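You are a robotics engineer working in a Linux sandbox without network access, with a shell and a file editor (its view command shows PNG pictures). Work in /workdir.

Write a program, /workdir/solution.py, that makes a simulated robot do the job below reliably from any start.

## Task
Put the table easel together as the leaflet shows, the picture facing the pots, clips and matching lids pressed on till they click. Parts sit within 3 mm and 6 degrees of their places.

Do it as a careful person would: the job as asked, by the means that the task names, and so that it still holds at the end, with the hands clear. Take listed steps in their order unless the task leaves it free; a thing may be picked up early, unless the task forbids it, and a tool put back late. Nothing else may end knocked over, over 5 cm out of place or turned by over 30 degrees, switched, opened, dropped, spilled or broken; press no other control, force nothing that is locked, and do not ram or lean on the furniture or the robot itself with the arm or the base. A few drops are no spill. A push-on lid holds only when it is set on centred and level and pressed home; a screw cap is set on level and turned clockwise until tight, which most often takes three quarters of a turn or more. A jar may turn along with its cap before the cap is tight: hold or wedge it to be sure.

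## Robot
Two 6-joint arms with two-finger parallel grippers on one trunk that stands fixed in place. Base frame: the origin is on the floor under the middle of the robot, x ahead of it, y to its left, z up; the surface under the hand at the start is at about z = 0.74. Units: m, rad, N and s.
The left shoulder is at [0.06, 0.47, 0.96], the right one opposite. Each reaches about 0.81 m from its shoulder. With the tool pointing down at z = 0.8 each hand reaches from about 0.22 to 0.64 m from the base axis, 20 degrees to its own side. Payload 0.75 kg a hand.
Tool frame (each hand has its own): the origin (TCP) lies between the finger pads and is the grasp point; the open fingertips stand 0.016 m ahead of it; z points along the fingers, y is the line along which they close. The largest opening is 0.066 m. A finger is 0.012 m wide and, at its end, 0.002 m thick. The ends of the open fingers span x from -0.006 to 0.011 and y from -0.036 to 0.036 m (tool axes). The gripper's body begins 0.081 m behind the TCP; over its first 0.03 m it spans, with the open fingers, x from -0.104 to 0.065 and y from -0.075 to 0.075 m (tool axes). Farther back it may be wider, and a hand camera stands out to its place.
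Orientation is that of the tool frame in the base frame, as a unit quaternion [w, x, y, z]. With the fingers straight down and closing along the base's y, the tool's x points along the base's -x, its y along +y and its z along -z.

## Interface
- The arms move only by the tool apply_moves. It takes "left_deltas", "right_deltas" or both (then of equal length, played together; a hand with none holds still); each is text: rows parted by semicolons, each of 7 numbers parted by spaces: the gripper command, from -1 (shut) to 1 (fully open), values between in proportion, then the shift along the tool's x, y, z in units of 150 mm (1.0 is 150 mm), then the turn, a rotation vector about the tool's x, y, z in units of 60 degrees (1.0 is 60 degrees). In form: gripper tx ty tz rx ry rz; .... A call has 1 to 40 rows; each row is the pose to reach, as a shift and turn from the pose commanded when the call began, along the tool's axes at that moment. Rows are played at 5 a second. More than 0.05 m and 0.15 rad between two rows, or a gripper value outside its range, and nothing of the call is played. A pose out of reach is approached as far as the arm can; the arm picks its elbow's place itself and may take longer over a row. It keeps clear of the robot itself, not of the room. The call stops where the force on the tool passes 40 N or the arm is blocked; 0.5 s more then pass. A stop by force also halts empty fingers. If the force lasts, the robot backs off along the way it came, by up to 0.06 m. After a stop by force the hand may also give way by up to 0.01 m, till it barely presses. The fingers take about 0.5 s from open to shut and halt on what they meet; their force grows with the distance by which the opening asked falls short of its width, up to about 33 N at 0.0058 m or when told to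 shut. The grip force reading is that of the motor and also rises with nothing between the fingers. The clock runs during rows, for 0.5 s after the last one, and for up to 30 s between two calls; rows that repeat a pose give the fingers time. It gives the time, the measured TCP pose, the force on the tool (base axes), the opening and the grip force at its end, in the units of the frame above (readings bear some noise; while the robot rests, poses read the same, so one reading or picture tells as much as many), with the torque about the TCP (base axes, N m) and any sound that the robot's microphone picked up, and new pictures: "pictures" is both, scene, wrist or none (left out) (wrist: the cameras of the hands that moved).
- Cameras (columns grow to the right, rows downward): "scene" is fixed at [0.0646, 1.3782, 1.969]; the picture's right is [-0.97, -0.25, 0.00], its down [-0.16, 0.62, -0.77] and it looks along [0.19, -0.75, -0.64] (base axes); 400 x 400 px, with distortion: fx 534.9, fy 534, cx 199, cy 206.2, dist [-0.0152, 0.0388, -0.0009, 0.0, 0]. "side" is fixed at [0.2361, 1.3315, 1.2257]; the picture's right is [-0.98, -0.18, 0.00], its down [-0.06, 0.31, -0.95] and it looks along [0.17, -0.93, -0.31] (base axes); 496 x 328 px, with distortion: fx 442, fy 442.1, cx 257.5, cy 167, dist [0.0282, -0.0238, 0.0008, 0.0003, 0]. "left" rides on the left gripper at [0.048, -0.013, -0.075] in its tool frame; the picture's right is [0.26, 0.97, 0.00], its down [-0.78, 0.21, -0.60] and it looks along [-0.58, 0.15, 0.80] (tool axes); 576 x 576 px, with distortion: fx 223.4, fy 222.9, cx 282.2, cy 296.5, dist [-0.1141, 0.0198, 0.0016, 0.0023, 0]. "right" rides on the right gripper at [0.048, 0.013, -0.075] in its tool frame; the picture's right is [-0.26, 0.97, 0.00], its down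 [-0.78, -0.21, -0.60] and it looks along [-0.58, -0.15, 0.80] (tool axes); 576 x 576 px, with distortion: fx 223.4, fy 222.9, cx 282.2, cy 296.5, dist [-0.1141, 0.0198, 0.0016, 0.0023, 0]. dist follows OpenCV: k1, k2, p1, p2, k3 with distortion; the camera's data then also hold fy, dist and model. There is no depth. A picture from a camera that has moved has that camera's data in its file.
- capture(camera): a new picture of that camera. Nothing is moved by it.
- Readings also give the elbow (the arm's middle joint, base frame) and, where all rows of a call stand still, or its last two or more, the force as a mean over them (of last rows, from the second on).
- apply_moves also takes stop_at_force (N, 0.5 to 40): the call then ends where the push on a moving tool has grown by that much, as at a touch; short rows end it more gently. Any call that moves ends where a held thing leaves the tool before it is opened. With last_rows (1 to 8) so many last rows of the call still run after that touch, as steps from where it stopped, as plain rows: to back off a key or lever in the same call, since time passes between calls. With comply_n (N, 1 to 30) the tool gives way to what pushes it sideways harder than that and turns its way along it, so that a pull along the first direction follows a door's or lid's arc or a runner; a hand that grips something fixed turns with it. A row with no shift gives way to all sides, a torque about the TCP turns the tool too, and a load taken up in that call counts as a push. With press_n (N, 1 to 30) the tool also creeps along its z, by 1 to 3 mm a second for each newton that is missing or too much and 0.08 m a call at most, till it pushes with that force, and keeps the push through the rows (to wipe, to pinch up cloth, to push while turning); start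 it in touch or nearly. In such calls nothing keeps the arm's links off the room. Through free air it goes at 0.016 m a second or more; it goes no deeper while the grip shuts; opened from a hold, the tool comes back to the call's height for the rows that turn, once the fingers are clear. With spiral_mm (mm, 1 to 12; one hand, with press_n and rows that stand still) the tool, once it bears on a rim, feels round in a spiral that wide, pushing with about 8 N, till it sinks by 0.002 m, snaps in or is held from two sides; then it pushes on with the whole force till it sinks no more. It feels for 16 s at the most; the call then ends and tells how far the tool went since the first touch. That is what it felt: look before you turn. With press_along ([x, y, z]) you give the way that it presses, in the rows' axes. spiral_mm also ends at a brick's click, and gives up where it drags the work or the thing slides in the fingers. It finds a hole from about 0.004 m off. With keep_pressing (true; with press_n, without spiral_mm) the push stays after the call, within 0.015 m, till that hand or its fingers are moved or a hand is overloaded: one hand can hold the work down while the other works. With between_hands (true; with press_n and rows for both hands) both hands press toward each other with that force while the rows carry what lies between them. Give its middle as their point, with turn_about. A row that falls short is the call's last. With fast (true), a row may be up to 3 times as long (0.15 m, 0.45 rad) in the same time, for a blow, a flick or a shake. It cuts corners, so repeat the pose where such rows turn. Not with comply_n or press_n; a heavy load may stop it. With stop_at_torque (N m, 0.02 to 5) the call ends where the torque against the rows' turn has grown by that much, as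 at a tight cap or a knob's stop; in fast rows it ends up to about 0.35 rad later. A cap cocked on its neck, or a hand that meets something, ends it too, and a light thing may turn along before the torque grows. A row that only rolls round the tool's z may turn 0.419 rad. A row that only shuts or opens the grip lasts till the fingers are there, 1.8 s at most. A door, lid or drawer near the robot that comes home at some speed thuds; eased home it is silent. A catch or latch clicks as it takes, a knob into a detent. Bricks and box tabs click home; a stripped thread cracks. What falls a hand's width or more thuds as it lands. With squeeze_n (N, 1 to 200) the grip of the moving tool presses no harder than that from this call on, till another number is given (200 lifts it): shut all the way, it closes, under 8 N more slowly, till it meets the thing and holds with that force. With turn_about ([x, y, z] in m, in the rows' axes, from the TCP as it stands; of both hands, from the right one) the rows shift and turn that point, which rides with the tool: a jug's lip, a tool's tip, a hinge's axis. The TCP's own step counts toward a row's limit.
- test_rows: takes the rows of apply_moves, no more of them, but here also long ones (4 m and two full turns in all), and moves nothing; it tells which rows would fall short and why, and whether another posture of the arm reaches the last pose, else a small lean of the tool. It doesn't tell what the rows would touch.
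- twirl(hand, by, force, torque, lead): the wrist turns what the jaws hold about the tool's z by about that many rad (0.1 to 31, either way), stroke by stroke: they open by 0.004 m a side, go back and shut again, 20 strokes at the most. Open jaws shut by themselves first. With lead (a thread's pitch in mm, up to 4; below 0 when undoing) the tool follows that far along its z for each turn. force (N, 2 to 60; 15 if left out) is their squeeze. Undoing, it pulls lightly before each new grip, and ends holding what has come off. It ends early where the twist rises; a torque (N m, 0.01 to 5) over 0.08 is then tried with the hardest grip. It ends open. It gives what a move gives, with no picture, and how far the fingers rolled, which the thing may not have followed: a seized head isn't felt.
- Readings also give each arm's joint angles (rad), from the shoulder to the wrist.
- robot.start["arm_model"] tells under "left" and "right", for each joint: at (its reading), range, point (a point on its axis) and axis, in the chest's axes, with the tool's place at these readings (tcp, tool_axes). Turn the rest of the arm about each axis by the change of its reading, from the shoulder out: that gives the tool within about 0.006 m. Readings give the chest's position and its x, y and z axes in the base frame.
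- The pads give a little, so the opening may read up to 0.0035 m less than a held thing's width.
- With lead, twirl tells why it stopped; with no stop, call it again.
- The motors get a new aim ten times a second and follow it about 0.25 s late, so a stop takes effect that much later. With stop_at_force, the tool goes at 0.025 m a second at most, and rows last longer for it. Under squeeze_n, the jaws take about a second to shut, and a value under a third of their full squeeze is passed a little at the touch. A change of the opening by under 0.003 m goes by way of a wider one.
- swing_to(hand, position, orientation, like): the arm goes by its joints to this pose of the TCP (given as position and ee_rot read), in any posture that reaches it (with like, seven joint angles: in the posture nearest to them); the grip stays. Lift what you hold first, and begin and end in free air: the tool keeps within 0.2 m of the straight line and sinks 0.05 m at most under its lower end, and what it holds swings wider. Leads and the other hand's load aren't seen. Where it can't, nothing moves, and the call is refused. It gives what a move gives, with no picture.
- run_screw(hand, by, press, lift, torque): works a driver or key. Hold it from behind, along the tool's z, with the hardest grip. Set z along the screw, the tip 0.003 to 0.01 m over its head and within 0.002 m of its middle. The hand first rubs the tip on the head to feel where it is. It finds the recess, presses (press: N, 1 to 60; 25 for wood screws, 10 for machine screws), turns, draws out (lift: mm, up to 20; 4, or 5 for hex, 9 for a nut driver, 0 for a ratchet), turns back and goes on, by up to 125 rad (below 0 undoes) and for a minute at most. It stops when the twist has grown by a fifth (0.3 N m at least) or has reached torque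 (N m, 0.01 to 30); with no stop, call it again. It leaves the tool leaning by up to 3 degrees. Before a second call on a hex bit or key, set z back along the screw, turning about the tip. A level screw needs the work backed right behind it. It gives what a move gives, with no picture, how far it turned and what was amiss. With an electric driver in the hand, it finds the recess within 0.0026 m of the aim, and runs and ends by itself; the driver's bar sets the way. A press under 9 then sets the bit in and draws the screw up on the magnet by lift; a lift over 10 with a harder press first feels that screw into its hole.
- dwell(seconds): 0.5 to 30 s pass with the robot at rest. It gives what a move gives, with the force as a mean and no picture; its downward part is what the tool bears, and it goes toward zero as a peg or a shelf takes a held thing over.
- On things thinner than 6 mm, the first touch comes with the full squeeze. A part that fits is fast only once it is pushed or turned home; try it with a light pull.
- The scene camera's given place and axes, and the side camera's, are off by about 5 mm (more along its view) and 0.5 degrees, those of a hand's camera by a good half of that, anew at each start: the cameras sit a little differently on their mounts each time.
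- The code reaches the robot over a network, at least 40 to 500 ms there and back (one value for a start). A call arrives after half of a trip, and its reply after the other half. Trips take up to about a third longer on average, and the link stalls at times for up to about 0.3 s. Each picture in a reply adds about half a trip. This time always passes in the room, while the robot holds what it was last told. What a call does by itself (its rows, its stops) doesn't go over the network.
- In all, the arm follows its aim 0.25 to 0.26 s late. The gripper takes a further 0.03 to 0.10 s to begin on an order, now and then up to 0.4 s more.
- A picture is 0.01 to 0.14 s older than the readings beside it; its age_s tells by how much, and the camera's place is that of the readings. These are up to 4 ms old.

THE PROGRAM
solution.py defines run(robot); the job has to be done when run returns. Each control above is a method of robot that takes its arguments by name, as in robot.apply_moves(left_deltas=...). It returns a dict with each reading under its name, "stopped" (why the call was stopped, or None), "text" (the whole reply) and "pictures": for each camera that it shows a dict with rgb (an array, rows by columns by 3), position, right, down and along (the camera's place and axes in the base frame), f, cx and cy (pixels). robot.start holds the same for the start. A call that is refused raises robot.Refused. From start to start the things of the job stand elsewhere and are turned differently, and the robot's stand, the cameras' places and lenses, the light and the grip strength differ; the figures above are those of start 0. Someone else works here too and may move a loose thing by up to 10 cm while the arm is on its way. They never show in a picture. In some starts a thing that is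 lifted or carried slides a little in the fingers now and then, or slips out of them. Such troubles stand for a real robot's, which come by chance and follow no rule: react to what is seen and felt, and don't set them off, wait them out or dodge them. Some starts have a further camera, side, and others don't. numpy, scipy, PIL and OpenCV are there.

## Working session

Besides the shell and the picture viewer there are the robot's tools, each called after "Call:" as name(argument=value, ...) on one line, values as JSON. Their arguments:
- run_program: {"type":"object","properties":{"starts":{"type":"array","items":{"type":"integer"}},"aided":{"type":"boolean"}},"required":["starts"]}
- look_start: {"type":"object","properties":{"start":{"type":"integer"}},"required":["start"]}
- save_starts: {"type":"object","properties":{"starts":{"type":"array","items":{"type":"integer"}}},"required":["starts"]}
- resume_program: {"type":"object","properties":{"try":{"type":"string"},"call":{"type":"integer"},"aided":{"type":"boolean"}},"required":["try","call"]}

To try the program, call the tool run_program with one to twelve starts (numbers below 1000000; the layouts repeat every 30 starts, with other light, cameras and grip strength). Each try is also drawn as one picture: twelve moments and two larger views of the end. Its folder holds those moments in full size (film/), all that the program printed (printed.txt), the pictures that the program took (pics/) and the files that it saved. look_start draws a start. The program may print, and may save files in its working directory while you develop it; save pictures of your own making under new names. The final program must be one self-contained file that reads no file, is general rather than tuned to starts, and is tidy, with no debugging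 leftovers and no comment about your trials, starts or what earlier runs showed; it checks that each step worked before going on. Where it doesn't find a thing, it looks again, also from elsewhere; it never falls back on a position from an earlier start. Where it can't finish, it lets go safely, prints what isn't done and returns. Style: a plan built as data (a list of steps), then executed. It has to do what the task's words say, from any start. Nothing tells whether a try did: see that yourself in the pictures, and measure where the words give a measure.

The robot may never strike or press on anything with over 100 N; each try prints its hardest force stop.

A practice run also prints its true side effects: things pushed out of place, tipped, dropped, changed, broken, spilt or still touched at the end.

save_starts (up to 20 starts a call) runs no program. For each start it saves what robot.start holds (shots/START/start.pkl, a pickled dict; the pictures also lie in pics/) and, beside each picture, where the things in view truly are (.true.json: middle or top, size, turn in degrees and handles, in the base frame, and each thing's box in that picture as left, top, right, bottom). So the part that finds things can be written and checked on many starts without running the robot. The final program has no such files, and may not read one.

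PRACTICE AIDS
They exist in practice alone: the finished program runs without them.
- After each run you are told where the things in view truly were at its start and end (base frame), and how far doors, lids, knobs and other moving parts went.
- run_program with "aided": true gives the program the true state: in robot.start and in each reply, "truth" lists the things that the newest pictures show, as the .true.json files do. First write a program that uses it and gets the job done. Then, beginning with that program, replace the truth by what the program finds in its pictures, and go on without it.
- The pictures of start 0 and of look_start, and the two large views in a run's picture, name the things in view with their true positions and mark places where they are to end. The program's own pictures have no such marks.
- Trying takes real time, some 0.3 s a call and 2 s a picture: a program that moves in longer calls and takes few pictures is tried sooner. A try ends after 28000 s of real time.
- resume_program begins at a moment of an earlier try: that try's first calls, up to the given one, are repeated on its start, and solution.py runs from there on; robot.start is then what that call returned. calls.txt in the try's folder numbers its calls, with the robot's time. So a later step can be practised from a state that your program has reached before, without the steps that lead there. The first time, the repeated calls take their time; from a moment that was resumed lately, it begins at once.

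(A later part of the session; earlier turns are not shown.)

View /workdir/v/end070b.png

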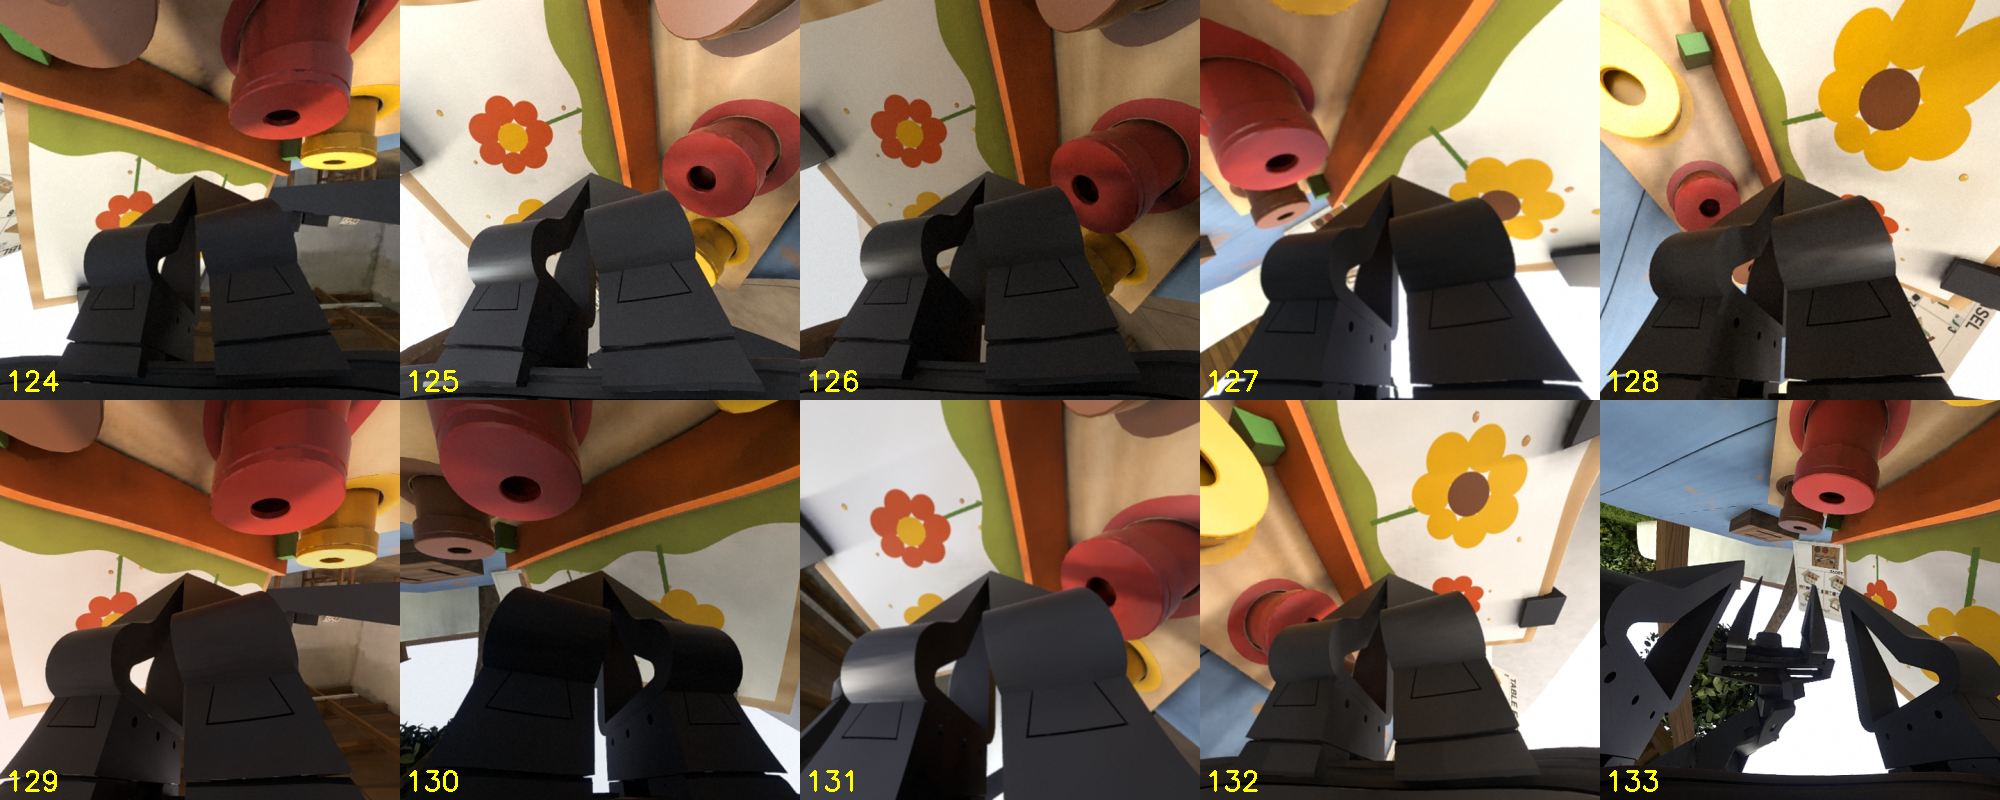

